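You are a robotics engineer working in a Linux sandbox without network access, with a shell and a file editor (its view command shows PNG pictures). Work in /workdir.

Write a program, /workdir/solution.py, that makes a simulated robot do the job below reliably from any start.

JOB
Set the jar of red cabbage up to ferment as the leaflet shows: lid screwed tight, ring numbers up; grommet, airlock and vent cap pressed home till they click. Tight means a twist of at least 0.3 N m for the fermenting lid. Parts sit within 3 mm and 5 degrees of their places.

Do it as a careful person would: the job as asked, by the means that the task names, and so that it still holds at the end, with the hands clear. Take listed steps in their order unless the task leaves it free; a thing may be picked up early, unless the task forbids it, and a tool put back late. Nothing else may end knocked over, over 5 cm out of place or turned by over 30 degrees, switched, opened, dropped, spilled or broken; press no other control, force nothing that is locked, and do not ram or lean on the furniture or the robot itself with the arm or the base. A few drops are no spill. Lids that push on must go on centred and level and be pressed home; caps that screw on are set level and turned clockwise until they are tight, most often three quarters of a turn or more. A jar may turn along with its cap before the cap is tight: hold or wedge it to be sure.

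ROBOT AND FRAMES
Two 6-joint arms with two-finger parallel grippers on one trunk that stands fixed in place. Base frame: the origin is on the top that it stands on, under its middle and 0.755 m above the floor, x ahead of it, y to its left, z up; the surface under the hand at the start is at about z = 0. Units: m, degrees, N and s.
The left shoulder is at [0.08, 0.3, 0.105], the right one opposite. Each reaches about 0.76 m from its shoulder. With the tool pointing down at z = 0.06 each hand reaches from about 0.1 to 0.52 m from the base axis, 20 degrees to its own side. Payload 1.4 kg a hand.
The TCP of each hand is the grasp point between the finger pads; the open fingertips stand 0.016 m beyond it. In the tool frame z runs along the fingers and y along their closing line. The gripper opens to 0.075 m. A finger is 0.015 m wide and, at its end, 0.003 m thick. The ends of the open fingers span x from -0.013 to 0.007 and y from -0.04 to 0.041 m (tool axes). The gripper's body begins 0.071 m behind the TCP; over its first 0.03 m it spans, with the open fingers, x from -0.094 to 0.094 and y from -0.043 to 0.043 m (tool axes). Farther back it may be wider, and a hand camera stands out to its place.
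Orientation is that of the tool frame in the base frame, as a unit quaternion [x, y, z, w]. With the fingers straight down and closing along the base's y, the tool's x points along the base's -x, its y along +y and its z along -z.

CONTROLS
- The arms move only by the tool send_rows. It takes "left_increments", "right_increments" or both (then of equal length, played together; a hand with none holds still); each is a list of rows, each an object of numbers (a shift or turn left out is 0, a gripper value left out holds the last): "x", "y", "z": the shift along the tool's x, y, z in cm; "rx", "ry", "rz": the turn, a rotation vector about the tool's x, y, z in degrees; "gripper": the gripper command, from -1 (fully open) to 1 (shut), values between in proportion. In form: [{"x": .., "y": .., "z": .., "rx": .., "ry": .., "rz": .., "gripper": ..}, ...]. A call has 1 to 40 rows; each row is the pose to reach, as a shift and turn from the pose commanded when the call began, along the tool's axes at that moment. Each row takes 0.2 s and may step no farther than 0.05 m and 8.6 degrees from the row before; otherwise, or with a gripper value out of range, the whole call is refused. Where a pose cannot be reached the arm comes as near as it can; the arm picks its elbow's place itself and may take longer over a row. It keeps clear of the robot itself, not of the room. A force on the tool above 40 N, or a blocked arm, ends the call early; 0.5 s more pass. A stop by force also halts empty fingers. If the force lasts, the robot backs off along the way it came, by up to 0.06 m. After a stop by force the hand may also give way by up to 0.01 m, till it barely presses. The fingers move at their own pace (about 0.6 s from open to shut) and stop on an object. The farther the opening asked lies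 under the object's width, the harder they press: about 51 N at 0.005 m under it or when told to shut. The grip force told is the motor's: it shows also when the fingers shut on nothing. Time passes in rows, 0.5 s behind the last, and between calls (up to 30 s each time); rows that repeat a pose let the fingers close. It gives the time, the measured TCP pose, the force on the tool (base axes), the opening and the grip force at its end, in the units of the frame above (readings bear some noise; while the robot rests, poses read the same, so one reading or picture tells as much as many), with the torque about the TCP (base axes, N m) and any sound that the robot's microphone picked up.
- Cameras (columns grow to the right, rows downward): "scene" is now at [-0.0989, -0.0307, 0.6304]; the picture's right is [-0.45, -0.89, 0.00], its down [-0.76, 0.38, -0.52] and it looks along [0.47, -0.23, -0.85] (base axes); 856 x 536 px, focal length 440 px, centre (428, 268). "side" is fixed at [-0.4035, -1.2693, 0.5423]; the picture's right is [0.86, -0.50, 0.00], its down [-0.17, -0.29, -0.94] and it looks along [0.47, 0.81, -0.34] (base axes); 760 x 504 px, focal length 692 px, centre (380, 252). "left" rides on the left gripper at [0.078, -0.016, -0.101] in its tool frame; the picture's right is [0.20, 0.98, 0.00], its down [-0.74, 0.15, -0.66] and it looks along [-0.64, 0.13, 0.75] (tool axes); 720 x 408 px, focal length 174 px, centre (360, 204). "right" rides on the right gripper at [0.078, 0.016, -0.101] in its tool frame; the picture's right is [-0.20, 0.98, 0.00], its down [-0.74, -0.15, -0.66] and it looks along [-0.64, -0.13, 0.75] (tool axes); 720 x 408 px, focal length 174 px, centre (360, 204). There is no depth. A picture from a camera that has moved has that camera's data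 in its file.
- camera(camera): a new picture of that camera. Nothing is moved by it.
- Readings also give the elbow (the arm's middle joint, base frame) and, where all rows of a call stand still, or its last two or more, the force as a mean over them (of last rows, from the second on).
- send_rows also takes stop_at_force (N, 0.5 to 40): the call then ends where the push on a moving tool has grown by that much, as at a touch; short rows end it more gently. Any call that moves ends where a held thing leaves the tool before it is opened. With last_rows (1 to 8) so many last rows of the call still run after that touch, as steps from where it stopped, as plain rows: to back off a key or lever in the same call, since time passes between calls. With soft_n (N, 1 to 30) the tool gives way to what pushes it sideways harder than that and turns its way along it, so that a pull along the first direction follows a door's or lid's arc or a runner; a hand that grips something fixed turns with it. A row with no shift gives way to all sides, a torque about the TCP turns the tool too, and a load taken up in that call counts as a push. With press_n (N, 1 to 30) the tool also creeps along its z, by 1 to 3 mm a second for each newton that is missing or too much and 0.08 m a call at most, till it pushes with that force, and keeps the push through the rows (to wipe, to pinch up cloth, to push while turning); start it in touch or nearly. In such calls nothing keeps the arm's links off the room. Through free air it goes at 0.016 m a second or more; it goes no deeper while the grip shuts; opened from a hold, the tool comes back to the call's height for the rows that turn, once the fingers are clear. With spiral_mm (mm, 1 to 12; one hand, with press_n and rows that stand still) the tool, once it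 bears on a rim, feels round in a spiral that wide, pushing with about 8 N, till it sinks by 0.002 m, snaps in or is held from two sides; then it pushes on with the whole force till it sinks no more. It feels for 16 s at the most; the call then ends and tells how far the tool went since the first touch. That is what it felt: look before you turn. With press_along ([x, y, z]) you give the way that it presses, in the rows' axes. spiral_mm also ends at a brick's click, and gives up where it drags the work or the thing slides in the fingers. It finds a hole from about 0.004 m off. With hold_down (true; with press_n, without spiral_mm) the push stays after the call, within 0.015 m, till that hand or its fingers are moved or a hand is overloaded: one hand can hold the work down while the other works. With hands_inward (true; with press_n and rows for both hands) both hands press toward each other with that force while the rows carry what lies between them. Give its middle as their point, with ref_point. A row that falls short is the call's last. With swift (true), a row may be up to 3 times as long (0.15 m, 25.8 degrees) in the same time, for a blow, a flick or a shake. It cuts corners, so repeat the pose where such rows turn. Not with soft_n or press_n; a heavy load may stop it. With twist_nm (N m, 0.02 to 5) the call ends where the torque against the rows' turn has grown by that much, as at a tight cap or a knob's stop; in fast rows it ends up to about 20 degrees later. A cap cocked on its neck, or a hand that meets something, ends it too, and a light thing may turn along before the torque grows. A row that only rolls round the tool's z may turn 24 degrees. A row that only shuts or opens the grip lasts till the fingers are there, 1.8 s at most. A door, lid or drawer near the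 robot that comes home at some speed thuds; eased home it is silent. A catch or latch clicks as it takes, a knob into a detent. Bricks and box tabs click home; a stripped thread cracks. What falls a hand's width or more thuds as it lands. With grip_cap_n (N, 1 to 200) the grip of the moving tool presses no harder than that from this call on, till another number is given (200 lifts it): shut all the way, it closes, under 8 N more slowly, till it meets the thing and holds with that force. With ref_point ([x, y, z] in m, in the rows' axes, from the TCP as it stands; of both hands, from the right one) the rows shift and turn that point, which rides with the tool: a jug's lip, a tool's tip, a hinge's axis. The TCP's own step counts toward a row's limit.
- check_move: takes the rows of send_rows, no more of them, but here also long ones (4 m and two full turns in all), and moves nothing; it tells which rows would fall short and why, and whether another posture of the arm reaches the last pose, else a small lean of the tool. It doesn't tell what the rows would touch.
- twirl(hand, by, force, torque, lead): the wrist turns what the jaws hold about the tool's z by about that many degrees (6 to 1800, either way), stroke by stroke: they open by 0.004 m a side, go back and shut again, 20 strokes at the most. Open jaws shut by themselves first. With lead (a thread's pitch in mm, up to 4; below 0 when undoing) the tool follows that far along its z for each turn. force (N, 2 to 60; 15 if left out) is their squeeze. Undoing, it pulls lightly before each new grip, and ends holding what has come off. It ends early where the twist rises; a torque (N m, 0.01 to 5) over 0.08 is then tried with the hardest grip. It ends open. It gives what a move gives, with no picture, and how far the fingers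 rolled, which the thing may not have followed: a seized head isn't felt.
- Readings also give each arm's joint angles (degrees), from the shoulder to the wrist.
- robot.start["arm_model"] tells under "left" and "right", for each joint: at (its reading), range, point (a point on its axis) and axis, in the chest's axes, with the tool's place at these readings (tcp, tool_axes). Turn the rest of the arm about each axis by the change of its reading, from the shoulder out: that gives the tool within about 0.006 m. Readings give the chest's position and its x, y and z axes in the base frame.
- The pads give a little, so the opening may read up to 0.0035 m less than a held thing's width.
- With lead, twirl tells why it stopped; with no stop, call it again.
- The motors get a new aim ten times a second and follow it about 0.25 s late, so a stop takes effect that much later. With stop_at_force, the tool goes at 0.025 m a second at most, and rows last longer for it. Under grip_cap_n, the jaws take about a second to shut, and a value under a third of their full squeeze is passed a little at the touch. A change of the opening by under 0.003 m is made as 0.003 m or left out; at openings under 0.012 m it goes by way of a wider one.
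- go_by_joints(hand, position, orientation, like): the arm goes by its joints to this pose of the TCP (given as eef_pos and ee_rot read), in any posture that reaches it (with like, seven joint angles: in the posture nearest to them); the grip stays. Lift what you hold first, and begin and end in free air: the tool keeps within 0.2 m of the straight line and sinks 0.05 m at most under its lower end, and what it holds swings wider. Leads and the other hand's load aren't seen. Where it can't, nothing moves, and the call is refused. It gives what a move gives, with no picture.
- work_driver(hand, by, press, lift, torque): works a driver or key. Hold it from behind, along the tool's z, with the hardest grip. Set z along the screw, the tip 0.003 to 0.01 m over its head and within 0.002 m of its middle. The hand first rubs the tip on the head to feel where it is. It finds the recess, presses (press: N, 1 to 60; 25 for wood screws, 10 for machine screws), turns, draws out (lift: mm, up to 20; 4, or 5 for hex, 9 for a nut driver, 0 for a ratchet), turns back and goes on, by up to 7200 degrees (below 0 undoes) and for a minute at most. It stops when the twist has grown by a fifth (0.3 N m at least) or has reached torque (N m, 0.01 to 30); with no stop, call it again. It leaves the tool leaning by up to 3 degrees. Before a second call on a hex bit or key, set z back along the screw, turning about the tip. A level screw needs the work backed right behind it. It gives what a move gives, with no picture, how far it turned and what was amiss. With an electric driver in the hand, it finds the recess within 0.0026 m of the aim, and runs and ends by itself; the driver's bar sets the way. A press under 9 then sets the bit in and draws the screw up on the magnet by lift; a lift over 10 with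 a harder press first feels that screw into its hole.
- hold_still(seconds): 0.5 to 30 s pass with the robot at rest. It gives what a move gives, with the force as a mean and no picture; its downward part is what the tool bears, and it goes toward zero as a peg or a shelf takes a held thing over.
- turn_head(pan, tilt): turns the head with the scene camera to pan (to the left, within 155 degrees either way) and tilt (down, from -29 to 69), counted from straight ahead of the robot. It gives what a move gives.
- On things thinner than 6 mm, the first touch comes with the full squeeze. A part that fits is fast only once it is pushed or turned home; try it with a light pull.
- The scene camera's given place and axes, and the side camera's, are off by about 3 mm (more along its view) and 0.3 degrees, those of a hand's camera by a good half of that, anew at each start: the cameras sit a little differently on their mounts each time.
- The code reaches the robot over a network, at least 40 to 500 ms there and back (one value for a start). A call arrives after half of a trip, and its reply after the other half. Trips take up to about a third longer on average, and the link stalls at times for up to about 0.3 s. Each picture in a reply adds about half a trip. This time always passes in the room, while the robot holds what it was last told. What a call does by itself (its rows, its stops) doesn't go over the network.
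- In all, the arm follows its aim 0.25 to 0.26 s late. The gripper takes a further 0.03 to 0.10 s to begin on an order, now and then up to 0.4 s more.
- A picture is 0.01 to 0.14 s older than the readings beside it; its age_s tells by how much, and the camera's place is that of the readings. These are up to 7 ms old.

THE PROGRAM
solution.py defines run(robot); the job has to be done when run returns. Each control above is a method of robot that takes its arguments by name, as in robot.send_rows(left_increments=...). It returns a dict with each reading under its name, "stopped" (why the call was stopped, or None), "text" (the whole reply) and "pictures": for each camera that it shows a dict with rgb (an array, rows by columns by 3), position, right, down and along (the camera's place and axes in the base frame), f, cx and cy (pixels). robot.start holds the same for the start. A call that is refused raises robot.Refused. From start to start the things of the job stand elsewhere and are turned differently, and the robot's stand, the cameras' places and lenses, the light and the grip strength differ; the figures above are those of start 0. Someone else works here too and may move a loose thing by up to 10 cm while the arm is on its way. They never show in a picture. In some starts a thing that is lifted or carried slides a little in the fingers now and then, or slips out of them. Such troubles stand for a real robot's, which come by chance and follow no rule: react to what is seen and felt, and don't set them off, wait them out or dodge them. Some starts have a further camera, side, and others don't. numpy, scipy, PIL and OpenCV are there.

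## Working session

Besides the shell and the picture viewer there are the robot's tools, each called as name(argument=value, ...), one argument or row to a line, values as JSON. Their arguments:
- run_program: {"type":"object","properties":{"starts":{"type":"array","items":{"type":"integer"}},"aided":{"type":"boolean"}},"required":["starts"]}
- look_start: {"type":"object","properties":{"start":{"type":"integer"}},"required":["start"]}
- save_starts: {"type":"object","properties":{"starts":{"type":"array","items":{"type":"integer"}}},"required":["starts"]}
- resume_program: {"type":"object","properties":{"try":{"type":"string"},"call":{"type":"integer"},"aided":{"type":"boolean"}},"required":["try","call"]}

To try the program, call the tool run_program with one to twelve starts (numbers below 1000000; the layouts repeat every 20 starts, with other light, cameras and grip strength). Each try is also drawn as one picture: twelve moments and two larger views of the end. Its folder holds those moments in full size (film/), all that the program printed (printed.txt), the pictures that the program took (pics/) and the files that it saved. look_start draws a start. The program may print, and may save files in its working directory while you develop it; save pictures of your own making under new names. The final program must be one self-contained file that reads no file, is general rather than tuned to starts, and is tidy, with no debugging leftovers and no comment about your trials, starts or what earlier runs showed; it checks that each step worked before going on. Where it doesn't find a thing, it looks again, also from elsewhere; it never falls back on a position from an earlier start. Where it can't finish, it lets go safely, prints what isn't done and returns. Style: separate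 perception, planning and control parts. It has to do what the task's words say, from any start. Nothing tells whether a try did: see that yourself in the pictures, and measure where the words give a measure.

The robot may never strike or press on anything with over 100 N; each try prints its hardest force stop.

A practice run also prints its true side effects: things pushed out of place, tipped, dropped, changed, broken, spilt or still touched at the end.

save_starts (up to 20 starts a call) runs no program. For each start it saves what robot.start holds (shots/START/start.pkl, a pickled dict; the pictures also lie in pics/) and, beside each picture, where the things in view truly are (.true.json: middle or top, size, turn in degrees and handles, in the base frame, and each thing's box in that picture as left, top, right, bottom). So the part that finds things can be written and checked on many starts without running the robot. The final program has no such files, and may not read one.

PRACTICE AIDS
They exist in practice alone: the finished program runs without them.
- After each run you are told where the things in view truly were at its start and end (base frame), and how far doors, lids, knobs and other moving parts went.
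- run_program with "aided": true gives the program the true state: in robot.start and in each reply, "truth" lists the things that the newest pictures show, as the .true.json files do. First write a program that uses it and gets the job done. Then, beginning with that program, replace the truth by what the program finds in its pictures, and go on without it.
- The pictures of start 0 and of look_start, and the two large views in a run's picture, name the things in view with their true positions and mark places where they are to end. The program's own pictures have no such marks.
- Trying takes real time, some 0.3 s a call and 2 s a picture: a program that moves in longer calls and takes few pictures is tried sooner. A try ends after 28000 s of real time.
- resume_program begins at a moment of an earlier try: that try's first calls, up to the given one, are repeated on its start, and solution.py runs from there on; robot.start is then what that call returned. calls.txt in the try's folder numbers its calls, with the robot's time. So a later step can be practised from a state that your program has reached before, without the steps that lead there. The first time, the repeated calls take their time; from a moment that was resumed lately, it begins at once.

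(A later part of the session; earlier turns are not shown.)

```bash
cd /workdir && cat src/p6_control.py
```

```text
# ======================================================================================
# Control
# ======================================================================================

STIFFNESS = np.array([80.0, 80.0, 80.0, 10.0, 10.0, 10.0])
FRICTION = np.array([0.25, 0.45, 0.55, 0.37, 0.42, 0.25]) * DEG
SCATTER = np.array([0.13, 0.16, 0.25, 0.16, 0.11, 0.13]) * DEG
ROWS_PER_CALL = 40


class Trouble(Exception):
    """A step did not go as planned."""


class Interrupted(Trouble):
    """The robot ended a move early."""


class Hand:
    """Moves one arm. Its joints are soft and stick, so each is aimed ahead of where it is to go by
    a lead that is learnt on the way, and forces are made by aiming the joints farther still."""

    def __init__(self, rig, side, arm):
        self.rig, self.side, self.arm = rig, side, arm
        self.aim, self.lost = self.q, True
        self.bias, self.way, self.load = np.zeros((3, 6))
        self.part = self.hold = None

    def reading(self, name):
        return self.rig.readings[f"{self.side}_{name}"]

    @property
    def q(self):
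        return self.arm.joints_for(pose(self.reading("eef_pos"), Rotation.from_quat(self.reading("ee_rot")).as_matrix()))

    @property
    def opening(self):
        return self.reading("grip_width")

    @property
    def model(self):
        return self.rig.sight.models[self.side]

    @property
    def tool(self):
        return self.model.tool(self.q)

    @property
    def body(self):
        return Body(self.model, self.opening, self.part and Solid(self.part.shape, self.hold))

    def clearing(self, q):
        """The room that the other arm has to leave to this one in a posture."""
        return [block.grown(SELF_GAP) for block in self.model.blocks(q, self.opening)]

    def torques(self, q, point, force):
        """The joint torques that give a force at a point of the tool frame."""
        frames = self.model.chain(q)
        return force @ self.arm.jacobian(frames, apply(frames[-1], [point])[..., 0, :])[..., :3, :]

    def twist(self, point):
        """The torque about the vertical through a point, anticlockwise, that acts on the hand."""
        return (self.reading("moment") + np.cross(self.tool[:3, 3] - point, self.reading("wrist_force")))[2]

    def jump(self, q):
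        """Goes to a posture by the robot's own planner, which makes the aim exactly known."""
        T = self.arm.forward(q)
        self.rig.call("go_by_joints", hand=self.side, position=T[:3, 3].tolist(),
                      orientation=Rotation.from_matrix(T[:3, :3]).as_quat().tolist())
        self.way = np.sign(q - self.aim) * (np.abs(q - self.aim) > 3 * FRICTION)
        self.aim, self.lost = q, False

    def send(self, aims, gripper=None, **options):
        """Plays joint aims as rows."""
        aims = np.clip(aims, self.arm.low + 0.2 * DEG, self.arm.high - 0.2 * DEG)
        for first in range(0, len(aims), ROWS_PER_CALL):
            part = aims[first:first + ROWS_PER_CALL]
            steps = inverse(self.arm.forward(self.aim)) @ self.arm.forward(part)
            values = np.c_[steps[:, :3, 3] * 100, spin_vector(steps[:, :3, :3]) / DEG]
            rows = [dict(zip(("x", "y", "z", "rx", "ry", "rz"), row)) for row in values.tolist()]
            if gripper is not None:
                rows = [dict(row, gripper=gripper) for row in rows]
            reply = self.rig.call("send_rows", **{f"{self.side}_increments": rows}, **options)
            self.aim = part[-1]
            why = reply["stopped"] or next((key for key in reply if "approached as far" in key), None)
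            if why:
                self.aim, self.way, self.load, self.lost = self.q + self.bias, np.zeros(6), np.zeros(6), True
                raise Interrupted(why)

    def follow(self, path, loads=0.0, since=None, rest=1):
        """Passes through the postures of a path, one a row, with extra joint torques if given."""
        loads = np.broadcast_to(loads, path.shape)
        bearing = self.torques(path, np.zeros(3), UP * (self.part.weight if self.part else 0))
        aims = []
        for step, q, load in zip(np.diff(path, axis=0, prepend=[self.q if since is None else since]), path, loads + bearing):
            self.way = np.clip(self.way + step / (0.02 * DEG), -1, 1)
            aims.append(q + self.bias + FRICTION * self.way + load / STIFFNESS)
        self.load = loads[-1]
        self.send(np.array(aims + aims[-1:] * rest))

    def travel(self, nodes, stride=30 * MM):
        """Goes through free air from posture to posture and learns the joints' leads from where they end."""
        self.follow(np.concatenate([paced(self.arm, a, b, stride) for a, b in zip(nodes, nodes[1:])]))
        self.bias += 0.35 * np.clip(nodes[-1] - self.q, -DEG, DEG) * (np.abs(self.way) > 0.99)

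    def joints_for(self, T):
        q = self.model.joints_for(T)
        if np.min(self.arm.margin(q)) < 0.5 * DEG:
            raise Trouble("a pose is out of the arm's reach")
        return q

    def glide(self, T, stride=10 * MM):
        """Takes the tool to a pose along a straight line."""
        self.follow(self.joints_for(straight(self.tool, T, stride)))

    def settle(self, q, measure, tolerance, tries=6):
        """Corrects the posture till its error, as the rows of the measure weigh it, is within the
        tolerance. Every move scatters, so only the joints that help most are moved."""
        for _ in range(tries):
            now = self.q
            error = measure @ (q - now)
            if norm(error) < tolerance:
                return True
            options = []
            for chosen in np.transpose(grid(*[(False, True)] * 6))[1:]:
                step = np.zeros(6)
                rates, damping = measure[:, chosen], (0.012 ** 2) * np.eye(chosen.sum())
                step[chosen] = np.linalg.solve(rates.T @ rates + damping, rates.T @ error)
                cost = error @ (error - measure @ step) + ((measure * SCATTER * chosen) ** 2).sum()
                options.append((cost if self.arm.margin(now + step) > DEG else np.inf, step))
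            step = min(options, key=lambda option: option[0])[1]
            self.shift(step)
            self.bias += 0.25 * np.clip(now + step - self.q, -DEG, DEG) * (step != 0)
        return norm(measure @ (q - self.q)) < tolerance

    def shift(self, step, rows=1):
        """Turns some joints a little and leaves the others at ease where they stick."""
        self.way = np.sign(step)
        self.follow(self.q + np.linspace(0, step, rows + int(np.abs(step).sum() / (3 * DEG)) + 1)[1:], rest=0)

    def reach(self, T, weights, tolerance):
        """Settles the tool at a pose; the weights are for its errors along its own axes."""
        q = self.joints_for(T)
        rates = self.arm.jacobian(self.model.chain(q), T[:3, 3])
        return self.settle(q, np.r_[(T[:3, :3] * weights).T @ rates[:3], 0.02 * rates[3:]], tolerance, 4)

    def press(self, q, point, force):
        """Pushes from a posture with a force at a point of the tool frame; the force changes gradually."""
        load = self.torques(q, point, force)
        change = difference(*self.arm.forward(np.array([q + load / STIFFNESS, self.aim])))
        rows = int(max(norm(change[:3]) / (12 * MM), norm(change[3:]) / (3 * DEG))) + 2
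        shares = np.arange(1, rows + 1)[:, None] / rows
        before = self.aim - self.bias - FRICTION * self.way - self.load / STIFFNESS
        self.way = np.zeros(6)
        self.follow(before + shares * (q - before), self.load + shares * (load - self.load), before)

    def ease(self):
        """Takes all force off, where the arm stands."""
        q = self.q + self.bias
        self.way, self.load = np.zeros((2, 6))
        self.send(paced(self.arm, self.aim, q, 20 * MM))

    def grip(self, opening, force=200):
        """Moves the fingers to an opening; they stop on what is between them with at most that force."""
        command = float(np.clip(1 - 2 * opening / FULL_OPENING, -1, 1))
        self.send(np.array([self.aim] * 3), command, grip_cap_n=force)


class Rig:
    """The robot: its latest readings, its two hands and its cameras."""

    def __init__(self, robot):
        self.robot, self.readings, self.clicks = robot, robot.start, 0
        chest = np.round(robot.start["chest position"], 3)
        arms = {side: Arm(robot.start["arm_model"][side], chest) for side in SIDES}
        self.sight = Sight(arms, robot.start["pictures"])
        self.hands = {side: Hand(self, side, arms[side]) for side in SIDES}

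    def other(self, hand):
        return next(other for other in self.hands.values() if other is not hand)

    def call(self, control, **arguments):
        try:
            reply = getattr(self.robot, control)(**arguments)
        except self.robot.Refused as refusal:
            raise Trouble(f"{control} was refused: {refusal}")
        if "clock" in reply:
            self.readings = reply
            self.clicks += "click" in reply["text"]
        return reply

    def picture(self, camera):
        return self.call("camera", camera=camera)["pictures"][camera]

    def look(self, camera, things=(), picture=None):
        return self.sight.view(camera, picture or self.picture(camera),
                               {side: hand.q for side, hand in self.hands.items()},
                               {side: hand.opening for side, hand in self.hands.items()}, things)
```

```bash
cd /workdir && cat src/p7_job.py | head -420
```

```text
# ======================================================================================
# The job
# ======================================================================================

SEARCH_ORDER = (PLATE, RING, CAP, FLOAT, WEIGHT, LID, AIRLOCK, GROMMET)
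FIRST_POSTURE = (0, 0.3, 0.2, 20)
SURVEY = ((25, 0.4, 0.26, 35, 30, -20), (55, 0.22, 0.2, 15, -20), (0, 0.25, 0.2, 16))
SECOND_SURVEY = ((-25, 0.36, 0.24, 32), (5, 0.42, 0.22, 32), (38, 0.42, 0.27, 40, -25, 20), (80, 0.17, 0.22, 18),
                 (25, 0.2, 0.22, 18, 30), (-60, 0.2, 0.22, 18))
PARKED = (-30, 0.22, 0.2, 16)
SURE, PLAUSIBLE = 0.55, 0.4
TIGHT = 0.62


class Room:
    """What is known of where the things are, and safe ways for the arms among them."""

    def __init__(self, rig):
        self.rig, self.rng = rig, np.random.default_rng(0)
        self.fixed = [BOARD, HOLDER, CABBAGE, JAR_WALL, *SOCKETS, *BACKDROP, HEAD_POST.moved(rig.sight.base)]
        self.loose, self.views = {}, []
        self.placed = {JAR: Sighting(JAR, pose((0, 0, JAR_RIM)), spread_of(1 * MM, 0.2 * DEG))}

    def solids(self, *but):
        return [sighting.solid for part, sighting in (*self.loose.items(), *self.placed.items())
                if part not in (JAR, *but)]

    def obstacles(self, hand, *but):
        other = self.rig.other(hand)
        return self.fixed + self.solids(*but) + other.clearing(other.q)

    def look(self, camera, picture=None):
        held = [Solid(hand.part.shape, hand.tool @ hand.hold) for hand in self.rig.hands.values() if hand.part]
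        return self.rig.look(camera, self.solids() + held, picture)

    def try_move(self, hand, q):
        """Takes an arm to a posture, round whatever is in the way. Tells whether there was a way."""
        if hand.lost:
            hand.jump(hand.q)
        nodes = route(hand.body, hand.q, q, self.obstacles(hand), self.rng)
        if nodes is not None:
            hand.travel(nodes, (24 if hand.part else 32) * MM)
        return nodes is not None

    def move(self, hand, q):
        if not self.try_move(hand, q):
            raise Trouble(f"the {hand.side} arm finds no free way")

    def park(self, hand):
        q = standing(hand.model, hand.side, *PARKED)
        if np.abs(hand.q - q).max() > 5 * DEG:
            self.move(hand, q)

    def tour(self, postures):
        """Looks over the table from both hands and from the head."""
        for hand in self.rig.hands.values():
            self.park(self.rig.other(hand))
            for posture in postures:
                q = standing(hand.model, hand.side, *posture)
                free = hand.arm.margin(q) > 2 * DEG and hand.body.gaps(q, self.obstacles(hand)).min() > TRAVEL_GAP
                if free and self.try_move(hand, q):
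                    self.views.append(self.look(hand.side))
            self.park(hand)
            self.views.append(self.look(hand.side))
        self.views.append(self.look("scene"))

    def survey(self, start_pictures):
        self.views = [self.look(camera, start_pictures[camera]) for camera in ("scene", *SIDES)]
        for hand in self.rig.hands.values():
            hand.jump(standing(hand.model, hand.side, *FIRST_POSTURE))
        self.tour(SURVEY)
        for part in SEARCH_ORDER:
            self.spot(part, self.views)

    def spot(self, part, views):
        """Searches the views for a part and notes where it is. Tells how sure that is."""
        self.loose.pop(part, None)
        sighting = search(part, views, self.solids())
        say("spot", part.name, sighting and tell(sighting))  # DEV
        if sighting is None or sighting.quality < PLAUSIBLE:
            return 0.0
        self.loose[part] = sighting
        return sighting.quality

    def find(self, part):
        """Where a loose part is; looks for it again, from ever more places, if that isn't known."""
        if part not in self.loose:
            self.views = []
            for postures in (SURVEY, SECOND_SURVEY):
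                self.tour(postures)
                if self.spot(part, self.views) > SURE:
                    break
        if part not in self.loose:
            raise Trouble(f"the {part.name} is nowhere to be seen")
        return self.loose[part]


class Pick:
    """Takes a loose part up."""

    def __init__(self, room, step):
        self.room, self.step, self.part = room, step, step.part
        self.views = []

    def plan(self):
        room, step = self.room, self.step
        obstacles = room.fixed + room.solids(self.part)
        grasp = plan_transfer(room.rig.sight.models, step, room.find(self.part).T, room.placed[step.base].T,
                              lambda side: obstacles)
        if grasp is None:
            raise Trouble(f"no hand can take the {self.part.name}")
        say("grasp", grasp.side, "lean %.0f cost %.1f" % (np.arctan2(-grasp.hold[0, 2], -grasp.hold[2, 2]) / DEG, grasp.cost))  # DEV
        return grasp

    def check(self, hand):
        """Looks at the part again. Gives its pose as the hand sees it, or None if it has gone."""
        room = self.room
        known, others = room.loose[self.part], room.solids(self.part)
        view = room.look(hand.side)
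        sighting = look_over(known, view, self.views[-2:] or sharpest(room.views, known.place, 2, others), others)
        note("look", [sighting])  # DEV
        if sighting.quality > PLAUSIBLE and norm(sighting.place - known.place) < 8 * MM:
            room.loose[self.part] = sighting
            self.views.append(view)
            return sighting.seen
        self.views, room.views = [], [view, room.look("scene")]
        room.spot(self.part, room.views)
        return None

    def approach(self):
        """Brings open fingers round the part. Gives the hand and the part's pose, or None if it has moved."""
        room, grasp = self.room, self.plan()
        hand = room.rig.hands[grasp.side]
        room.park(room.rig.other(hand))
        room.move(hand, hand.joints_for(backed(grasp.tool, HOVER)))
        seen = self.check(hand)
        if seen is None:
            return None
        better = best_grasp(hand.side, hand.model, self.step, grasp.hold, seen, room.fixed + room.solids())
        if not np.isfinite(better.cost):
            return None
        hand.grip(better.opening)
        tool = better.tool
        if angle_between(tool[:3, 1], grasp.tool[:3, 1]) > 12 * DEG:
            room.move(hand, hand.joints_for(backed(tool, HOVER)))
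        top = apply(seen, self.part.shape.corners)[:, 2].max() - apply(tool, FINGER)[:, 2].min()
        hand.glide(backed(tool, top + 8 * MM), 15 * MM)
        for last in (False, True):
            seen = self.check(hand)
            if seen is None:
                hand.glide(backed(tool, HOVER), 15 * MM)
                return None
            tool = tool_for(seen, grasp.hold, tool)
            if last:
                hand.reach(tool, (0.7, 0.6, 1.0), 0.9 * MM)
            else:
                hand.glide(backed(tool, 1 * MM))
            say("  at grasp", in_tool(hand.tool, tool))  # DEV
        return hand, seen

    def run(self):
        """Gives the hand that has lifted the part."""
        for _ in range(5):
            found = self.approach()
            if found:
                break
        else:
            raise Trouble(f"the {self.part.name} could not be approached")
        hand, seen = found
        hold = inverse(hand.tool) @ seen
        hand.grip(0, self.step.squeeze)
        say("  closed %.1f force %.1f" % (hand.opening / MM, hand.reading("grasp_force")))  # DEV
        if abs(hand.opening - self.step.width + 1 * MM) > 4 * MM:
            hand.grip(opening_for(self.step, 18 * MM))
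            hand.glide(backed(hand.tool, HOVER))
            raise Trouble(f"the fingers did not close on the {self.part.name}")
        touch = np.array([2, 0, 10]) * MM
        foot = hold[:3, 3] + hold[:3, 2] * ((touch - hold[:3, 3]) @ hold[:3, 2])
        axis = unit(hold[:3, 2] * (1, 0, 1))
        hand.part, hand.hold = self.part, pose(foot * (1, 0, 1) + axis * ((hold[:3, 3] - foot) @ hold[:3, 2])) @ turn(Y, np.arctan2(axis[0], axis[2]))
        del self.room.loose[self.part]
        hand.glide(backed(hand.tool, HOVER - 10 * MM), 12 * MM)
        held = in_hand(self.part, hand.tool @ hand.hold, self.room.look(hand.side))
        note("lifted", [held], hand.tool @ hand.hold)  # DEV
        if held.quality > PLAUSIBLE:
            hand.hold = inverse(hand.tool) @ held.seen
        return hand


class Fitting:
    """Brings a held part home, while the other hand's camera watches from the side."""

    def __init__(self, room, step, hand):
        self.room, self.step, self.hand, self.part = room, step, hand, step.part
        self.watcher, self.watch = "scene", None
        self.base = room.placed[step.base]
        self.base_pose, self.like = self.base.T, None

    @property
    def foot(self):
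        """The middle of the part's lower end in the tool frame."""
        return apply(self.hand.hold, [(0, 0, -self.part.shape.height / 2)])[0]

    @property
    def offset(self):
        return self.step.offset(self.base_pose, self.hand.tool @ self.hand.hold)

    def tool_at(self, height):
        return tool_for(self.step.goal(self.base_pose, height), self.hand.hold, self.like)

    def post_watcher(self):
        """Brings the free hand's camera to the side of the work; failing that, the head has to watch."""
        room, step, hand, watcher = self.room, self.step, self.hand, self.room.rig.other(self.hand)
        tools = np.array([self.tool_at(height) for height in (step.entry, deepest(step), step.entry + 30 * MM)])
        postures = [q for q in hand.model.joints_for(tools) if hand.arm.margin(q) > 0]
        hiding = hand.model.blocks(postures[0], hand.opening)
        obstacles = room.obstacles(watcher) + [block for q in postures for block in hand.clearing(q)]
        radius = min(self.part.shape.radius, step.base.shape.radius)
        points = apply(step.goal(self.base_pose, step.entry), Shape.revolve((radius, -self.part.shape.height / 2), TURNS[::9]))
        lens = next(view for view in room.rig.sight.lenses if view.name == watcher.side)
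        eye = (tools[0] @ hand.model.lens())[:3, 3]
        self.watcher, self.watch = "scene", None
        for q in vantages(watcher.model, lens, points, eye, hiding, obstacles, room.rng)[:5]:
            if room.try_move(watcher, q):
                self.watcher = watcher.side
                break
        say("  watcher", self.watcher)  # DEV

    def views(self):
        """Fresh views from the working hand and from the watching camera, which sets the frame."""
        own, watch = self.room.look(self.hand.side), self.room.look(self.watcher)
        self.watch = self.watch or copy.copy(watch)
        watch.T, watch.cov = self.watch.T, spread_of(0.1 * MM, 0.03 * DEG)
        own.cov = own.cov + self.watch.cov
        return [own, watch]

    def measure(self):
        """Finds how the part lies in the hand and where its base is."""
        hand, views = self.hand, self.views()
        held = in_hand(self.part, hand.tool @ hand.hold, views[0], 0.6)
        guesses = [Sighting(self.part, held.seen, spread_of(2.5 * MM, 2 * DEG)),
                   Sighting(self.step.base, self.base.T, self.base.cov + spread_of(1 * MM, 0.2 * DEG))]
        held, base = fit_parts(guesses, views, self.room.solids(self.step.base), (4, 3, 2, 1.2, 1))
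        note("measure", [held, base], hand.tool @ hand.hold)  # DEV
        if held.quality < 0.3:
            raise Trouble(f"the {self.part.name} is not seen in the hand")
        hand.hold, self.base_pose = inverse(hand.tool) @ held.seen, base.seen
        self.base = Sighting(base.part, base.T, self.base.cov)
        say("  offset", self.offset / MM, "entry", self.step.entry / MM, "tilt %.1f" % (angle_between(held.axis, base.axis) / DEG))  # DEV

    def poise(self, gap, tolerance):
        """Settles the part above its base so that one joint alone will lower it in.
        Gives that joint's turn for each metre that the part is to sink."""
        hand, axis = self.hand, self.base_pose[:3, 2]
        tool = self.tool_at(self.step.entry)
        q = hand.joints_for(tool)
        rates = hand.arm.jacobian(hand.model.chain(q), apply(tool, [self.foot])[0])
        rise = axis @ rates[:3]
        joint = 1 + (np.abs(rise) / norm(rates[:3].T))[1:3].argmax()
        sink = -np.eye(6)[joint] / rise[joint]
        measure = np.r_[rates[:3] + np.outer(rates[:3] @ sink, rise), [0.25 * rise], 0.015 * np.cross(axis, rates[3:].T).T]
        hand.settle(q - gap * sink, measure, tolerance)
        say("  poised", measure @ (q - gap * sink - hand.q) / MM)  # DEV
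        return sink

    def enter(self):
        """Lowers the part till it overlaps its base; where it catches on the rim, lifts it and aims anew."""
        hand, step = self.hand, self.step
        hand.glide(self.tool_at(step.entry + 5 * MM), 6 * MM)
        self.poise(3.5 * MM, 1 * MM)
        self.measure()
        for _ in range(8):
            sink = self.poise(3 * MM, 0.7 * step.play)
            hand.shift(sink * (self.offset[2] - step.entry + 5 * MM), 3)
            say("  lowered", self.offset / MM, hand.reading("wrist_force"))  # DEV
            self.measure()
            if self.offset[2] < step.entry - 2.2 * MM:
                return
            hand.shift(sink * (self.offset[2] - step.entry - 3 * MM), 2)
        raise Trouble(f"the {self.part.name} does not go in")

    def push(self, force):
        """Presses the part along its base's axis."""
        hand = self.hand
        hand.press(hand.joints_for(self.tool_at(self.offset[2])), self.foot, -force * self.base_pose[:3, 2])
        say("  pushed", force, self.offset / MM, hand.reading("wrist_force"), "open %.1f" % (hand.opening / MM))  # DEV

    def release(self):
        hand = self.hand
        hand.ease()
        self.rest = hand.tool @ hand.hold
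        hand.grip(opening_for(self.step, 10 * MM))
        hand.part = None

    def screw(self):
        """Turns the lid clockwise, stroke by stroke, till it is tight."""
        hand, room = self.hand, self.room
        centre, turned, twists = self.base_pose, 0.0, []

        def swung(tool, angles):
            return centre @ turn(Z, angles) @ inverse(centre) @ tool

        def free(angles):
            body = Body(hand.model, opening_for(self.step, 10 * MM))
            cost = body.cost(swung(self.tool_at(self.step.seat), angles)[:, None], room.obstacles(hand))
            return angles[np.logical_and.accumulate(np.isfinite(cost))]

        for _ in range(8):
            start = self.like = hand.tool
            before, angles = hand.q, list(free(-np.arange(1, 32) * 6.5 * DEG))
            while angles:
                count = 3 if len(twists) < 3 or twists[-1] < np.median(twists) + 0.08 else 1
                path = []
                for angle in angles[:count]:
                    self.like = swung(start, angle)
                    path.append(hand.joints_for(self.tool_at(self.offset[2] - 0.3 * MM)))
                path, angles = np.array(path), angles[count:]
                hand.follow(path, hand.torques(path, self.foot, -4 * UP), before, 0)
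                before, turned = path[-1], turned + len(path) * 6.5 * DEG
                twists.append(hand.twist(centre[:3, 3]))
                say("  turned %.0f lag %.1f twist %.2f" % (turned / DEG, difference(hand.tool, self.like)[5] / DEG, twists[-1]), self.offset / MM, hand.reading("wrist_force"), hand.reading("moment"))  # DEV
                if twists[-1] > TIGHT:
                    return
            self.release()
            self.like = hand.tool
            back = free(np.arange(1, 45) * 5 * DEG)
            tool = self.tool_at(self.offset[2])
            hand.follow(hand.joints_for(swung(tool, back)))
            hand.reach(swung(tool, back[-1]), (1, 1, 1), 1.2 * MM)
            hand.part, hand.hold = self.part, inverse(hand.tool) @ self.rest
            hand.grip(0, self.step.squeeze)
            self.measure()
        raise Trouble("the lid does not get tight")

    def run(self):
        room, step, hand = self.room, self.step, self.hand
        self.like, cost = best_placing(hand.model, step, hand.hold, self.base_pose, room.fixed + room.solids())
        if not np.isfinite(cost):
            raise Trouble(f"the {self.part.name} cannot be put in as it is held")
        above = hand.model.joints_for(np.array([self.tool_at(step.entry + gap * MM) for gap in (30, 22, 14)]))
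        room.move(hand, above[(hand.arm.margin(above) > 2 * DEG).argmax()])
        self.post_watcher()
        hand.glide(self.tool_at(step.entry + 13 * MM))
        self.measure()
        self.enter()
        hand.glide(self.tool_at(deepest(step) - (0 if step.finish == "drop" else 2 * MM)), 5 * MM)
        say("  down", self.offset / MM, hand.reading("wrist_force"))  # DEV
        if step.finish != "drop":
            self.push(3)
            self.push(5)
        self.measure()
        if step.finish == "screw":
            room.park(room.rig.other(hand))
            self.watcher, self.watch = "scene", None
            self.screw()
        if step.finish == "click":
            clicks = room.rig.clicks
            for force in (9, 13, 17, 21, 25, 29, 33):
                self.push(force)
                if room.rig.clicks > clicks:
                    break
            self.measure()
        self.release()
        body = Body(hand.model, hand.opening)
        hand.glide(way_out(body, hand.tool, 40 * MM, room.obstacles(hand) + [Solid(self.part.shape, self.rest)]))
        if step.finish == "screw":
            self.post_watcher()
        views = self.views()
        guesses = [Sighting(self.part, self.rest, spread_of(2 * MM, 3 * DEG)),
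                   Sighting(step.base, self.base.T, self.base.cov + spread_of(1 * MM, 0.2 * DEG))]
        part, base = fit_parts(guesses, views, room.solids(step.base))
        note("inspect", [part, base])  # DEV
        say("  ended", step.offset(base.T, part.T) / MM, "seat", step.seat / MM, "tilt %.1f" % (angle_between(part.axis, base.axis) / DEG))  # DEV
        if step.finish == "set":
            room.placed[self.part] = Sighting(self.part, part.T, spread_of(1 * MM, 2 * DEG))
        else:
            room.placed[self.part] = Sighting(self.part, along_axis(part.place, UP), spread_of(1 * MM, 0.7 * DEG))


def prepare(robot):
    rig = Rig(robot)
    rig.sight.anchor(robot.start["pictures"]["scene"])
    room = Room(rig)
    begin(room)  # DEV
    room.survey(robot.start["pictures"])
    return room


def run(robot):
    room = prepare(robot)
    rig = room.rig
    for step in LEAFLET:
        if step.part in room.placed: continue  # DEV
        mark(step)  # DEV
        try:
            hand = Pick(room, step).run()
            Fitting(room, step, hand).run()
        except Trouble as trouble:
            say("TROUBLE", trouble)  # DEV
            print(f"Not done: {step.part.name} ({trouble})")
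            return
    for hand in rig.hands.values():
        room.park(hand)
```

```bash
cd /workdir && cat src/p2_robot.py src/p5_plan.py
```

```text
# ======================================================================================
# Models: the robot
# ======================================================================================

SIDES = ("left", "right")
JOINT_AXES = (Z, Y, Y, Y, Z, X)
FULL_OPENING = 75 * MM

# One finger in the tool frame, with its pad on y = 0 (mm).
FINGER = np.array([(7, 0, 16), (-3, 0, 16), (7, 3, 16), (-3, 3, 16), (9.5, 0, -2), (10, 0, -68), (9.5, 25, -66),
                   (9.5, 19, -47), (-13, 0, 5), (-64, 0, -68), (-55, 20, -68)]) * MM
FINGERS = {sign: Block(FINGER * (1, sign, 1)) for sign in (-1, 1)}
HAND_BODY = [Block.box((-84, -2), (-54, 54), (-102, -64)), Block.drum(-44, 0, 33, (-200, -100))]
HAND_CAMERA = [Block.box((60, 96), (-34, 34), (-122, -88)), Block.box((-20, 70), (-22, 22), (-150, -112))]
ARM_LINKS = {0: Block.drum(0, 0, 55, (-105, 40)),
             1: Block.box((-30, 295), (-42, 42), (-36, 36)),
             2: Block.box((-30, 285), (-40, 40), (-30, 75)),
             3: Block.box((-30, 105), (-40, 40), (-55, 55))}


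FINGER_BACK = np.array([(-4.1, -1.9, 8), (-51.2, 1.1, -45)]) * MM
FINGER_FRONT = np.array([(7, 1.5, 14), (9.6, 2.8, -2), (10.1, 5, -17), (9.6, 11.8, -32), (9.2, 18.1, -46)]) * MM


def finger_edges(eye):
    """The outlines of the open fingers, in the tool frame, as the hand's camera sees them."""
    lines = []
    for sign in (-1, 1):
        for corners, out in ((FINGER_BACK, -1), (FINGER_FRONT, 1)):
            corners = (corners + (0, FULL_OPENING / 2, 0)) * (1, sign, 1)
            lines += [(a, b, (0, out * sign, 0)) for a, b in zip(corners, corners[1:])]
    return lines


class Arm:
    """Kinematics of one arm as its motors tell them, in the robot's base frame.

    The joints are a turn about the vertical, three about parallel level axes, a sideways swing
    and a roll. Their angles count from the arm stretched out along x.
    """

    def __init__(self, model, chest):
        live = [i for i, axis in enumerate(model["axis"]) if any(axis)]
        point = np.array(model["point"])[live] + chest
        axis = unit(np.array(model["axis"])[live])
        at = np.array(model["at"])[live] * DEG
        wrist = point[4] + axis[4] * dot(point[5] - point[4], axis[4])
        self.start_pose = pose(np.array(model["tcp"]) + chest,
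                               Rotation.from_matrix(np.transpose(model["tool_axes"])).as_matrix())
        self.foot = np.r_[point[0, :2], point[1, 2]]
        heading = np.arctan2(-axis[1, 0], axis[1, 1])
        spans = np.diff([self.foot, point[1], point[2], point[3], wrist], axis=0) @ turn(Z, heading)[:3, :3]
        pitch = np.arctan2(-spans[1:, 2], spans[1:, 0])
        self.links = np.r_[0, np.hypot(spans[:, 0], spans[:, 2]), 0]
        self.tool = np.eye(4)
        swing = np.arcsin(dot(self.start_pose[:3, 2], axis[1]))
        q = np.r_[heading, pitch[0], np.diff(pitch), swing, 0]
        sign = np.sign([dot(frame[:3, k], a) for frame, k, a in zip(self.chain(q), JOINT_AXES, axis)])
        q[5] = sign[5] * at[5]
        self.tool = inverse(self.chain(q)[-1]) @ self.start_pose
        ends = (np.array(model["range"])[live] * DEG - at[:, None]) * sign[:, None] + q[:, None]
        self.low, self.high = ends.min(1), ends.max(1)
        self.low[2] = max(self.low[2], 12 * DEG)

    def chain(self, q):
        """The frames of the six links and of the tool."""
        frames = [pose(self.foot)]
        for i, axis in enumerate(JOINT_AXES):
            joint = turn(axis, q[..., i])
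            joint[..., 0, 3] = self.links[i]
            frames.append(frames[-1] @ joint)
        return frames[1:] + [frames[-1] @ self.tool]

    def forward(self, q):
        return self.chain(q)[-1]

    def joints_for(self, T):
        """Joint angles (elbow up) for tool pose(s); NaN where the arm is too short."""
        wrist = T @ inverse(self.tool)
        offset = wrist[..., :3, 3] - self.foot
        heading = np.arctan2(offset[..., 1], offset[..., 0])
        axes = turn(Z, -heading) @ wrist
        swing = np.arcsin(np.clip(axes[..., 1, 0], -1, 1))
        pitch = np.arctan2(-axes[..., 2, 0], axes[..., 0, 0])
        rest = turn(Z, -swing) @ turn(Y, -pitch) @ axes
        _, shoulder, upper, fore, last, _ = self.links
        out = norm(offset[..., :2]) - shoulder - last * np.cos(pitch)
        down = -offset[..., 2] - last * np.sin(pitch)
        bend = (out ** 2 + down ** 2 - upper ** 2 - fore ** 2) / (2 * upper * fore)
        elbow = np.arccos(np.where(np.abs(bend) < 1, bend, np.nan))
        lift = np.arctan2(down, out) - np.arctan2(fore * np.sin(elbow), upper + fore * np.cos(elbow))
        return np.stack([heading, lift, elbow, pitch - lift - elbow, swing,
                         np.arctan2(rest[..., 2, 1], rest[..., 1, 1])], -1)

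    def margin(self, q):
        """The angle left to the nearest joint limit."""
        return np.nan_to_num(np.minimum(q - self.low, self.high - q).min(-1), nan=-1.0)

    @staticmethod
    def jacobian(frames, point):
        """Shift of a point that rides with the tool, and the tool's turn, for each joint's turn."""
        axes = np.stack([f[..., :3, k] for f, k in zip(frames, JOINT_AXES)], -2)
        levers = point[..., None, :] - np.stack([f[..., :3, 3] for f in frames[:6]], -2)
        return np.swapaxes(np.concatenate([np.cross(axes, levers), axes], -1), -1, -2)


class CameraModel:
    """An uncertain state that turns a reading into a camera's true pose."""

    def __init__(self, state, spread):
        self.state, self.first_cov = state, np.diag(np.square(spread))
        self.cov = self.first_cov.copy()

    def predict(self, reading):
        """The camera's world pose and its covariance."""
        T, by_state = self.camera(reading, self.state)
        return T, by_state @ self.cov @ by_state.T

    def learn(self, camera, measured, information, pull):
        """Takes in what a picture tells, as normal equations for a step from the measured pose.
        A surprise makes the model less sure of what it knew before."""
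        for doubt in (0.001, 0.02, 0.2, 1.0):
            state, prior = self.state, np.linalg.inv(self.cov + doubt * self.first_cov)
            for _ in range(3):
                T, by_state = camera(state)
                total = prior + by_state.T @ information @ by_state
                state = state + np.linalg.solve(total, by_state.T @ (pull + information @ difference(measured, T))
                                                + prior @ (self.state - state))
            if (state - self.state) @ prior @ (state - self.state) < 12:
                break
        self.state, self.cov = state, np.linalg.inv(total)


class HeadModel(CameraModel):
    """Where the scene camera truly is, given where it is said to be."""

    def __init__(self, base):
        super().__init__(np.zeros(6), np.repeat([4 * MM, 0.4 * DEG], 3))
        self.base = base

    def expect(self, told):
        self.cov += 0.02 * self.first_cov
        return told

    def camera(self, told, state):
        """The camera's world pose and its derivative by the state."""
        T = self.base @ told
        return T @ nudged(np.eye(4), state), np.kron(np.eye(2), T[:3, :3])


class ArmModel(CameraModel):
    """Where an arm truly is, given its readings. Every picture of its camera refines the state:
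    offsets of the joints, their sag under gravity, their play, and the poses of foot and camera."""

    OFFSET, SAG, PLAY, FOOT, MOUNT = (slice(i, i + 6) for i in range(0, 30, 6))
    PLAY_SPREAD = np.array([0.15, 0.06, 0.06, 0.12, 0.12, 0.15]) * DEG

    def __init__(self, arm, base, told_camera):
        self.arm, self.base = arm, base
        self.mount = inverse(arm.start_pose) @ told_camera
        self.seen_at = arm.joints_for(arm.start_pose)
        state = np.zeros(30)
        state[self.OFFSET] = np.array([0, 0.25, 0.9, 0, 0, 0]) * DEG
        state[self.SAG] = np.array([0, 0.5, -1.2, 3.5, 4.5, 1.5]) * DEG
        state[self.FOOT] = (0, 0, 0, 0, -1 * DEG, 0)
        super().__init__(state, np.r_[np.array([0.7, 0.7, 0.7, 3, 1.5, 4]) * DEG,
                                      np.array([0.1, 1, 1, 1.5, 1.5, 1.5]) * DEG, self.PLAY_SPREAD,
                                      np.array([6, 6, 3]) * MM, np.array([0.4, 0.5, 0.5]) * DEG,
                                      np.array([1.7, 1.7, 2.5]) * MM, [0.2 * DEG] * 3])

    def lever(self, q):
        frames = self.arm.chain(q)
        return -self.arm.jacobian(frames, frames[-1][..., :3, 3])[..., 2, :]

    def bend(self, q, state):
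        return state[self.OFFSET] + state[self.PLAY] + state[self.SAG] * self.lever(q)

    def stand(self, state):
        foot = pose(self.arm.foot)
        return self.base @ nudged(foot, state[self.FOOT]) @ inverse(foot)

    def chain(self, q, state=None):
        """World frames of the links and the tool at these readings."""
        state = self.state if state is None else state
        stand = self.stand(state)
        return [stand @ frame for frame in self.arm.chain(q + self.bend(q, state))]

    def tool(self, q):
        return self.chain(q)[-1]

    def joints_for(self, T):
        """The readings at which the tool has the given world pose(s)."""
        true = self.arm.joints_for(inverse(self.stand(self.state)) @ T)
        return true - self.bend(true - self.bend(true, self.state), self.state)

    def lens(self, state=None):
        """The camera's pose in the tool frame."""
        return self.mount @ nudged(np.eye(4), (self.state if state is None else state)[self.MOUNT])

    def mounting(self, state):
        """That pose and its derivative by the state."""
        T = self.lens(state)
        return T, np.hstack([np.zeros((6, 24)), np.kron(np.eye(2), T[:3, :3])])

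    def expect(self, q):
        """Gets ready for a new picture: the play of the joints that have moved is unknown again."""
        kept = np.ones(30)
        kept[self.PLAY] = np.exp(-np.abs(q - self.seen_at) / (np.array([1, 8, 8, 8, 8, 8]) * DEG) - 0.03)
        self.state *= kept
        self.cov *= np.outer(kept, kept)
        self.cov[self.PLAY, self.PLAY] += np.diag((1 - kept[self.PLAY] ** 2) * self.PLAY_SPREAD ** 2)
        self.seen_at = q
        return q

    def camera(self, q, state):
        """The camera's world pose and its derivative by the state."""
        frames = self.chain(q, state)
        T = frames[-1] @ self.lens(state)
        by_joint = self.arm.jacobian(frames, T[:3, 3])
        by_foot = np.eye(6)
        by_foot[:3, 3:] = np.cross(T[:3, 3] - frames[0][:3, 3], np.eye(3))
        return T, np.hstack([by_joint, by_joint * self.lever(q), by_joint,
                             by_foot @ np.kron(np.eye(2), self.base[:3, :3]), np.kron(np.eye(2), T[:3, :3])])

    def blocks(self, q, opening, with_camera=True):
        """The arm's bodies in the world."""
        frames = self.chain(q)
        hand = [finger.moved(pose((0, sign * opening / 2, 0))) for sign, finger in FINGERS.items()] + HAND_BODY
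        hand += HAND_CAMERA if with_camera else []
        return [b.moved(frames[-1]) for b in hand] + [b.moved(frames[i]) for i, b in ARM_LINKS.items()]


# ======================================================================================
# Planning
# ======================================================================================

TRAVEL_GAP = 22 * MM
SELF_GAP = 14 * MM
HOVER = 65 * MM
TURNS = np.arange(72) * 5 * DEG
SIDE_LEANS = np.array([75, 65, 85, 55, 95, 110, -75, -65, -85, -55, -95, -110]) * DEG


def skin(block, spacing):
    """Points on the edges of a block and across its faces."""
    a, b = block.corners[np.array([(t[i - 1], t[i]) for t in ConvexHull(block.corners).simplices for i in range(3)]).T]
    points = np.concatenate([block.corners] + [np.linspace(p, q, int(norm(q - p) / spacing) + 2) for p, q in zip(a, b)])
    first = np.unique(np.round(points / spacing), axis=0, return_index=True)[1]
    return points[np.union1d(first, np.arange(len(block.corners)))]


class Body:
    """An arm with its hand, and what that holds, as points that must keep clear of things."""

    FINGER = np.concatenate([points[(points[:, 2] > -12 * MM) == tip] for points, tip in
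                             ((skin(FINGERS[1], 4 * MM), True), (skin(FINGERS[1], 12 * MM), False))])
    HAND = np.concatenate([skin(block, 24 * MM) for block in HAND_BODY + HAND_CAMERA])
    LINKS = {i: points[points[:, 0] > (0.1 if i == 1 else -1)]
             for i, points in ((i, skin(ARM_LINKS[i], 45 * MM)) for i in (1, 2, 3))}

    def __init__(self, model, opening, held=None):
        self.model = model
        finger = self.FINGER + (0, opening / 2, 0)
        exact = np.concatenate([finger, finger * (1, -1, 1)] + ([held.corners] if held else []))
        self.points = np.concatenate([exact, self.HAND])
        self.pads = np.repeat([0, 6 * MM, 10 * MM], [len(exact), len(self.HAND), sum(map(len, self.LINKS.values()))])

    def gaps(self, q, obstacles):
        """For each posture, the gap to each obstacle, to the arm itself and to the table, as far as it is small."""
        frames = self.model.chain(np.atleast_2d(q))
        points = np.concatenate([apply(frames[-1], self.points)] + [apply(frames[i], p) for i, p in self.LINKS.items()], 1)
        lows, highs, far = points.min(1), points.max(1), 40 * MM
        gaps = np.full((len(points), len(obstacles) + 2), far - 10 * MM)
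        gaps[:, -1] = np.minimum(gaps[:, -1], (points[..., 2] - self.pads).min(1))
        for i in (0, 1):
            own = ARM_LINKS[i].distance(apply(inverse(frames[i]) @ frames[-1], self.HAND)).min(1)
            gaps[:, -2] = np.minimum(gaps[:, -2], own - SELF_GAP)
        for k, obstacle in enumerate(obstacles):
            low, high = obstacle.corners.min(0) - far, obstacle.corners.max(0) + far
            close = np.flatnonzero(((lows < high) & (highs > low)).all(1))
            i, j = np.nonzero(((points[close] > low) & (points[close] < high)).all(-1))
            np.minimum.at(gaps[:, k], close[i], obstacle.distance(points[close[i], j]) - self.pads[j])
        return gaps

    def cost(self, poses, obstacles, least_gap=0.5 * MM):
        """How awkward each series of tool poses is, by nearness to joint limits and obstacles."""
        q = self.model.joints_for(poses)
        margin = self.model.arm.margin(q).min(1)
        cost, able = np.full(len(q), np.inf), margin > 2.5 * DEG
        if able.any():
            gaps = self.gaps(q[able].reshape(-1, 6), obstacles).reshape(able.sum(), q.shape[1], -1).min(1)
            crowding = np.exp(-np.maximum(gaps, 0) / (5 * MM)).sum(1)
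            cost[able] = np.where(gaps.min(1) > least_gap, 2 * crowding + 2 * np.exp(-margin[able] / (8 * DEG)), np.inf)
        return cost + 0.3 * np.square(np.nan_to_num(q[:, 0, 4:])).sum(1)


def between(arm, a, b, spacing):
    """Postures on the straight way from one to another, evenly and closely enough to check."""
    tools = arm.forward(np.linspace(a, b, 8))
    length = max(norm(np.diff(tools[:, :3, 3], axis=0)).sum(), 0.13 * np.abs(b - a).max())
    return np.linspace(a, b, int(length / spacing) + 2)


def route(body, start, goal, obstacles, rng):
    """Postures between which the arm can go straight from start to goal, or None."""
    arm = body.model.arm
    nodes = np.array([start, goal])
    needs = np.minimum(TRAVEL_GAP, body.gaps(nodes, obstacles) - 2 * MM)

    def clear(i, j):
        need = np.min([needs[k] for k in (i, j) if k < 2] + [np.full(needs.shape[1], TRAVEL_GAP)], 0)
        return (body.gaps(between(arm, nodes[i], nodes[j], 12 * MM), obstacles) >= need).all()

    if clear(0, 1):
        return nodes
    for spread in (15, 30, 45):
        share = np.clip(rng.uniform(-0.3, 1.3, (300, 1)), 0, 1)
        tried = start + share * (goal - start) + rng.normal(size=(300, 6)) * spread * DEG * (1, 1, 1, 1, 0.5, 0.5)
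        tried = tried[arm.margin(tried) > 4 * DEG]
        nodes = np.concatenate([nodes[:2], tried[body.gaps(tried, obstacles).min(1) > TRAVEL_GAP + 5 * MM][:70]])
        lengths = norm((nodes[:, None] - nodes) * (1, 1, 1, 0.7, 0.5, 0.3)) + 0.1
        checked = set()
        for _ in range(120):
            before = dijkstra(lengths, indices=0, return_predecessors=True)[1]
            if before[1] < 0:
                break
            way = [1]
            while way[0]:
                way.insert(0, before[way[0]])
            for i, j in zip(way, way[1:]):
                if (i, j) not in checked and not clear(i, j):
                    lengths[i, j] = lengths[j, i] = np.inf
                    break
                checked.add((i, j))
            else:
                return nodes[way]
    return None


def eased(count):
    """Shares of a way, one a row, that gather and lose speed gently."""
    rows = np.arange(1, count + 1)
    speeds = np.minimum(np.minimum(rows, rows[::-1]), 3)
    return np.cumsum(speeds) / speeds.sum()


def paced(arm, a, b, stride):
    """Postures, one a row, on the straight way from one to another."""
    shares = np.linspace(0, 1, 25)
    tools = arm.forward(a + shares[:, None] * (b - a))
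    steps = inverse(tools[:-1]) @ tools[1:]
    gone = np.r_[0, np.cumsum(np.maximum(norm(steps[:, :3, 3]), 0.3 * norm(spin_vector(steps[:, :3, :3]))) + 1e-9)]
    return a + np.interp(eased(int(gone[-1] / stride) + 3) * gone[-1], gone, shares)[:, None] * (b - a)


def straight(A, B, stride):
    """Poses, one a row, on the straight line from one to another."""
    step = difference(B, A)
    length = max(norm(step[:3]), 0.2 * norm(step[3:]))
    return np.array([nudged(A, share * step) for share in eased(int(length / stride) + 3)])


def hold_of(step, lean):
    """A part's pose in the tool frame when the fingers meet its axis at a lean."""
    down = np.array([np.sin(lean), 0, np.cos(lean)])
    touch = np.array([2, 0, 10] if abs(lean) < 45 * DEG else [2, 0, 7]) * MM
    height = step.tips + ((FINGER[:5] - touch) @ down).max()
    return pose(touch + down * (height - step.part.shape.height / 2)) @ turn(Y, np.pi + lean)


def tool_for(part_pose, hold, like):
    """The tool pose that gives a held part a pose, turned about the part's axis to be most like another."""
    rest = inverse(part_pose) @ like @ hold
    return part_pose @ turn(Z, np.arctan2(rest[1, 0] - rest[0, 1], rest[0, 0] + rest[1, 1])) @ inverse(hold)


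def backed(tool, distance):
    """Tool pose(s) lifted as straight up as can be without a shift along the fingers' closing line."""
    closing = tool[..., :3, 1]
    return pose(tool[..., :3, 3] + distance * unit(UP - closing * closing[..., 2:]), tool[..., :3, :3])


def way_out(body, tool, distance, obstacles):
    """The tool pose, upward or straight back, to which a hand best draws away from what it has let go."""
    up = backed(tool, 1.0)[:3, 3] - tool[:3, 3]
    ways = unit(np.linspace(up, -tool[:3, 2], 5))
    tools = pose(tool[:3, 3] + ways[:, None] * np.linspace(0.25, 1, 4)[:, None] * distance, tool[:3, :3])
    return tools[body.cost(tools, obstacles, -5 * MM).argmin(), -1]


def opening_for(step, room):
    return min(FULL_OPENING, step.width + room)


class Grasp:
    """A way to take a part: by which hand, how it then lies in the hand, and the tool's pose."""

    def __init__(self, side, hold, tool, opening, cost):
        self.side, self.hold, self.tool, self.opening, self.cost = side, hold, tool, opening, cost


def best_grasp(side, model, step, hold, part_pose, obstacles):
    """The least awkward turn about a resting part's axis from which to take it with a given hold."""
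    tools = part_pose @ turn(Z, TURNS) @ inverse(hold)
    tools = tools[tools[:, 2, 2] < -0.6]
    options = [Grasp(side, hold, None, None, np.inf)]
    for room, surcharge in ((18 * MM, 0), (9 * MM, 0.7)) if len(tools) else ():
        opening = opening_for(step, room)
        cost = Body(model, opening).cost(np.stack([backed(tools, d) for d in (0, 20 * MM, HOVER)], 1), obstacles)
        cost = cost + surcharge + 4 * np.square(tools[:, 2, 1])
        options.append(Grasp(side, hold, tools[cost.argmin()], opening, cost.min()))
    return min(options, key=lambda grasp: grasp.cost)


def deepest(step):
    """How far down the fingers take a part."""
    return step.entry - (step.tips - 3 * MM) if step.finish == "drop" else step.seat


def clockwise_runs(able):
    """For each of the turns, how many of the next ones clockwise are possible."""
    runs = np.zeros(len(able))
    for _ in range(len(able)):
        runs = np.where(able, np.roll(runs, 1) + 1, 0)
    return runs


def best_placing(model, step, hold, base_pose, obstacles):
    """The tool pose with which a held part is best brought home, and what that costs."""
    heights = (deepest(step), step.entry + 14 * MM)
    tools = np.stack([step.goal(base_pose, h) @ turn(Z, TURNS) @ inverse(hold) for h in heights], 1)
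    cost = Body(model, opening_for(step, 8 * MM)).cost(tools, obstacles, -0.5 * MM)
    if step.finish == "screw":
        runs = np.minimum(clockwise_runs(np.isfinite(cost)) * TURNS[1], 200 * DEG)
        cost = np.where(runs > 60 * DEG, 0.3 * cost + 200 * DEG - runs, np.inf)
    return tools[cost.argmin(), 0], cost.min()


def plan_transfer(models, step, part_pose, base_pose, obstacles_for):
    """The best grasp of a part after which it can be put in its place, or None."""
    lying = abs(part_pose[2, 2]) < 0.6
    grasps = []
    for side in SIDES:
        obstacles = obstacles_for(side)
        for rank, lean in enumerate(SIDE_LEANS if lying else step.leans):
            hold = hold_of(step, lean)
            grasp = best_grasp(side, models[side], step, hold, part_pose, obstacles + [Solid(step.part.shape, part_pose)])
            if np.isfinite(grasp.cost):
                grasp.cost += 0.15 * rank + best_placing(models[side], step, hold, base_pose, obstacles)[1]
                grasps.append(grasp)
    return min((grasp for grasp in grasps if np.isfinite(grasp.cost)), key=lambda grasp: grasp.cost, default=None)


def vantages(model, lens, points, other_eye, hiding, obstacles, rng):
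    """Postures, best first, from which a hand's camera sees some points well and from another
    side than the other eye does. The lens is any view of that camera."""
    body, middle = Body(model, FULL_OPENING), points.mean(0)

    def framing(q):
        cameras = model.tool(q) @ model.lens()
        at, ahead = lens.project(points, cameras), apply(inverse(cameras), [middle])[:, 0]
        framed = ((at > 25) & (at < lens.size - 25)).all((1, 2)) & (ahead[:, 2] > 0.05)
        rays = unit(cameras[:, :3, 3] - middle)
        across = np.abs(np.cross(rays, unit((other_eye - middle) * (1, 1, 0)))[:, 2])
        height = np.exp(-np.square((np.arcsin(rays[:, 2]) - 22 * DEG) / (22 * DEG)))
        return framed * (model.arm.margin(q) > 6 * DEG) * across * height / np.maximum(norm(ahead), 0.12)

    def best_of(q, count):
        q = q[np.isfinite(q).all(1)]
        worth = framing(q)
        tried = np.argsort(-worth * rng.uniform(size=len(q)))[:min(count, np.count_nonzero(worth))]
        free = tried[body.gaps(q[tried], obstacles).min(1) > TRAVEL_GAP] if len(tried) else tried
        free = free[np.argsort(-worth[free])[:40]]
        for i in free:
            eye, blocks = (model.tool(q[i]) @ model.lens())[:3, 3], hiding + model.blocks(q[i], FULL_OPENING, False)
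            worth[i] *= np.mean(~np.any([block.hides(eye, points) for block in blocks], 0)) ** 2
        return q[free[np.argsort(-worth[free])]]

    count = 10000
    around, up, distance = (rng.uniform(*span, count) for span in ((-np.pi, np.pi), (8 * DEG, 40 * DEG), (0.11, 0.3)))
    eyes = middle + distance[:, None] * np.c_[np.cos(up) * np.cos(around), np.cos(up) * np.sin(around), np.sin(up)]
    q = rng.uniform(-1, 1, (count, 6)) * (0, 0, 0, 45, 60, 100) * DEG + (0, 0, 0, 55 * DEG, 0, 0)
    q[:, 0] = np.arctan2(*(apply(inverse(model.base), [middle])[0] - model.arm.foot)[1::-1])
    rough = best_of(model.joints_for(pose(eyes, (model.tool(q) @ model.lens())[:, :3, :3]) @ inverse(model.lens())), 700)
    near = np.repeat(rough[:6], 150, 0)
    return np.concatenate([best_of(near + rng.normal(size=near.shape) * 5 * DEG, 400)[:3], rough])


def standing(model, side, heading, reach, height, lean, roll=0, swing=0):
    """A posture by the tool's heading inward from its shoulder, its reach, height and lean (degrees)."""
    inward = DEG if side == "right" else -DEG
    place = model.arm.foot * (1, 1, 0) + (reach * np.cos(heading * inward), reach * np.sin(heading * inward), height)
    return model.arm.joints_for(pose(place) @ turn(Z, (heading + swing) * inward) @ turn(Y, np.pi - lean * DEG)
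                                @ turn(Z, roll * inward))
```

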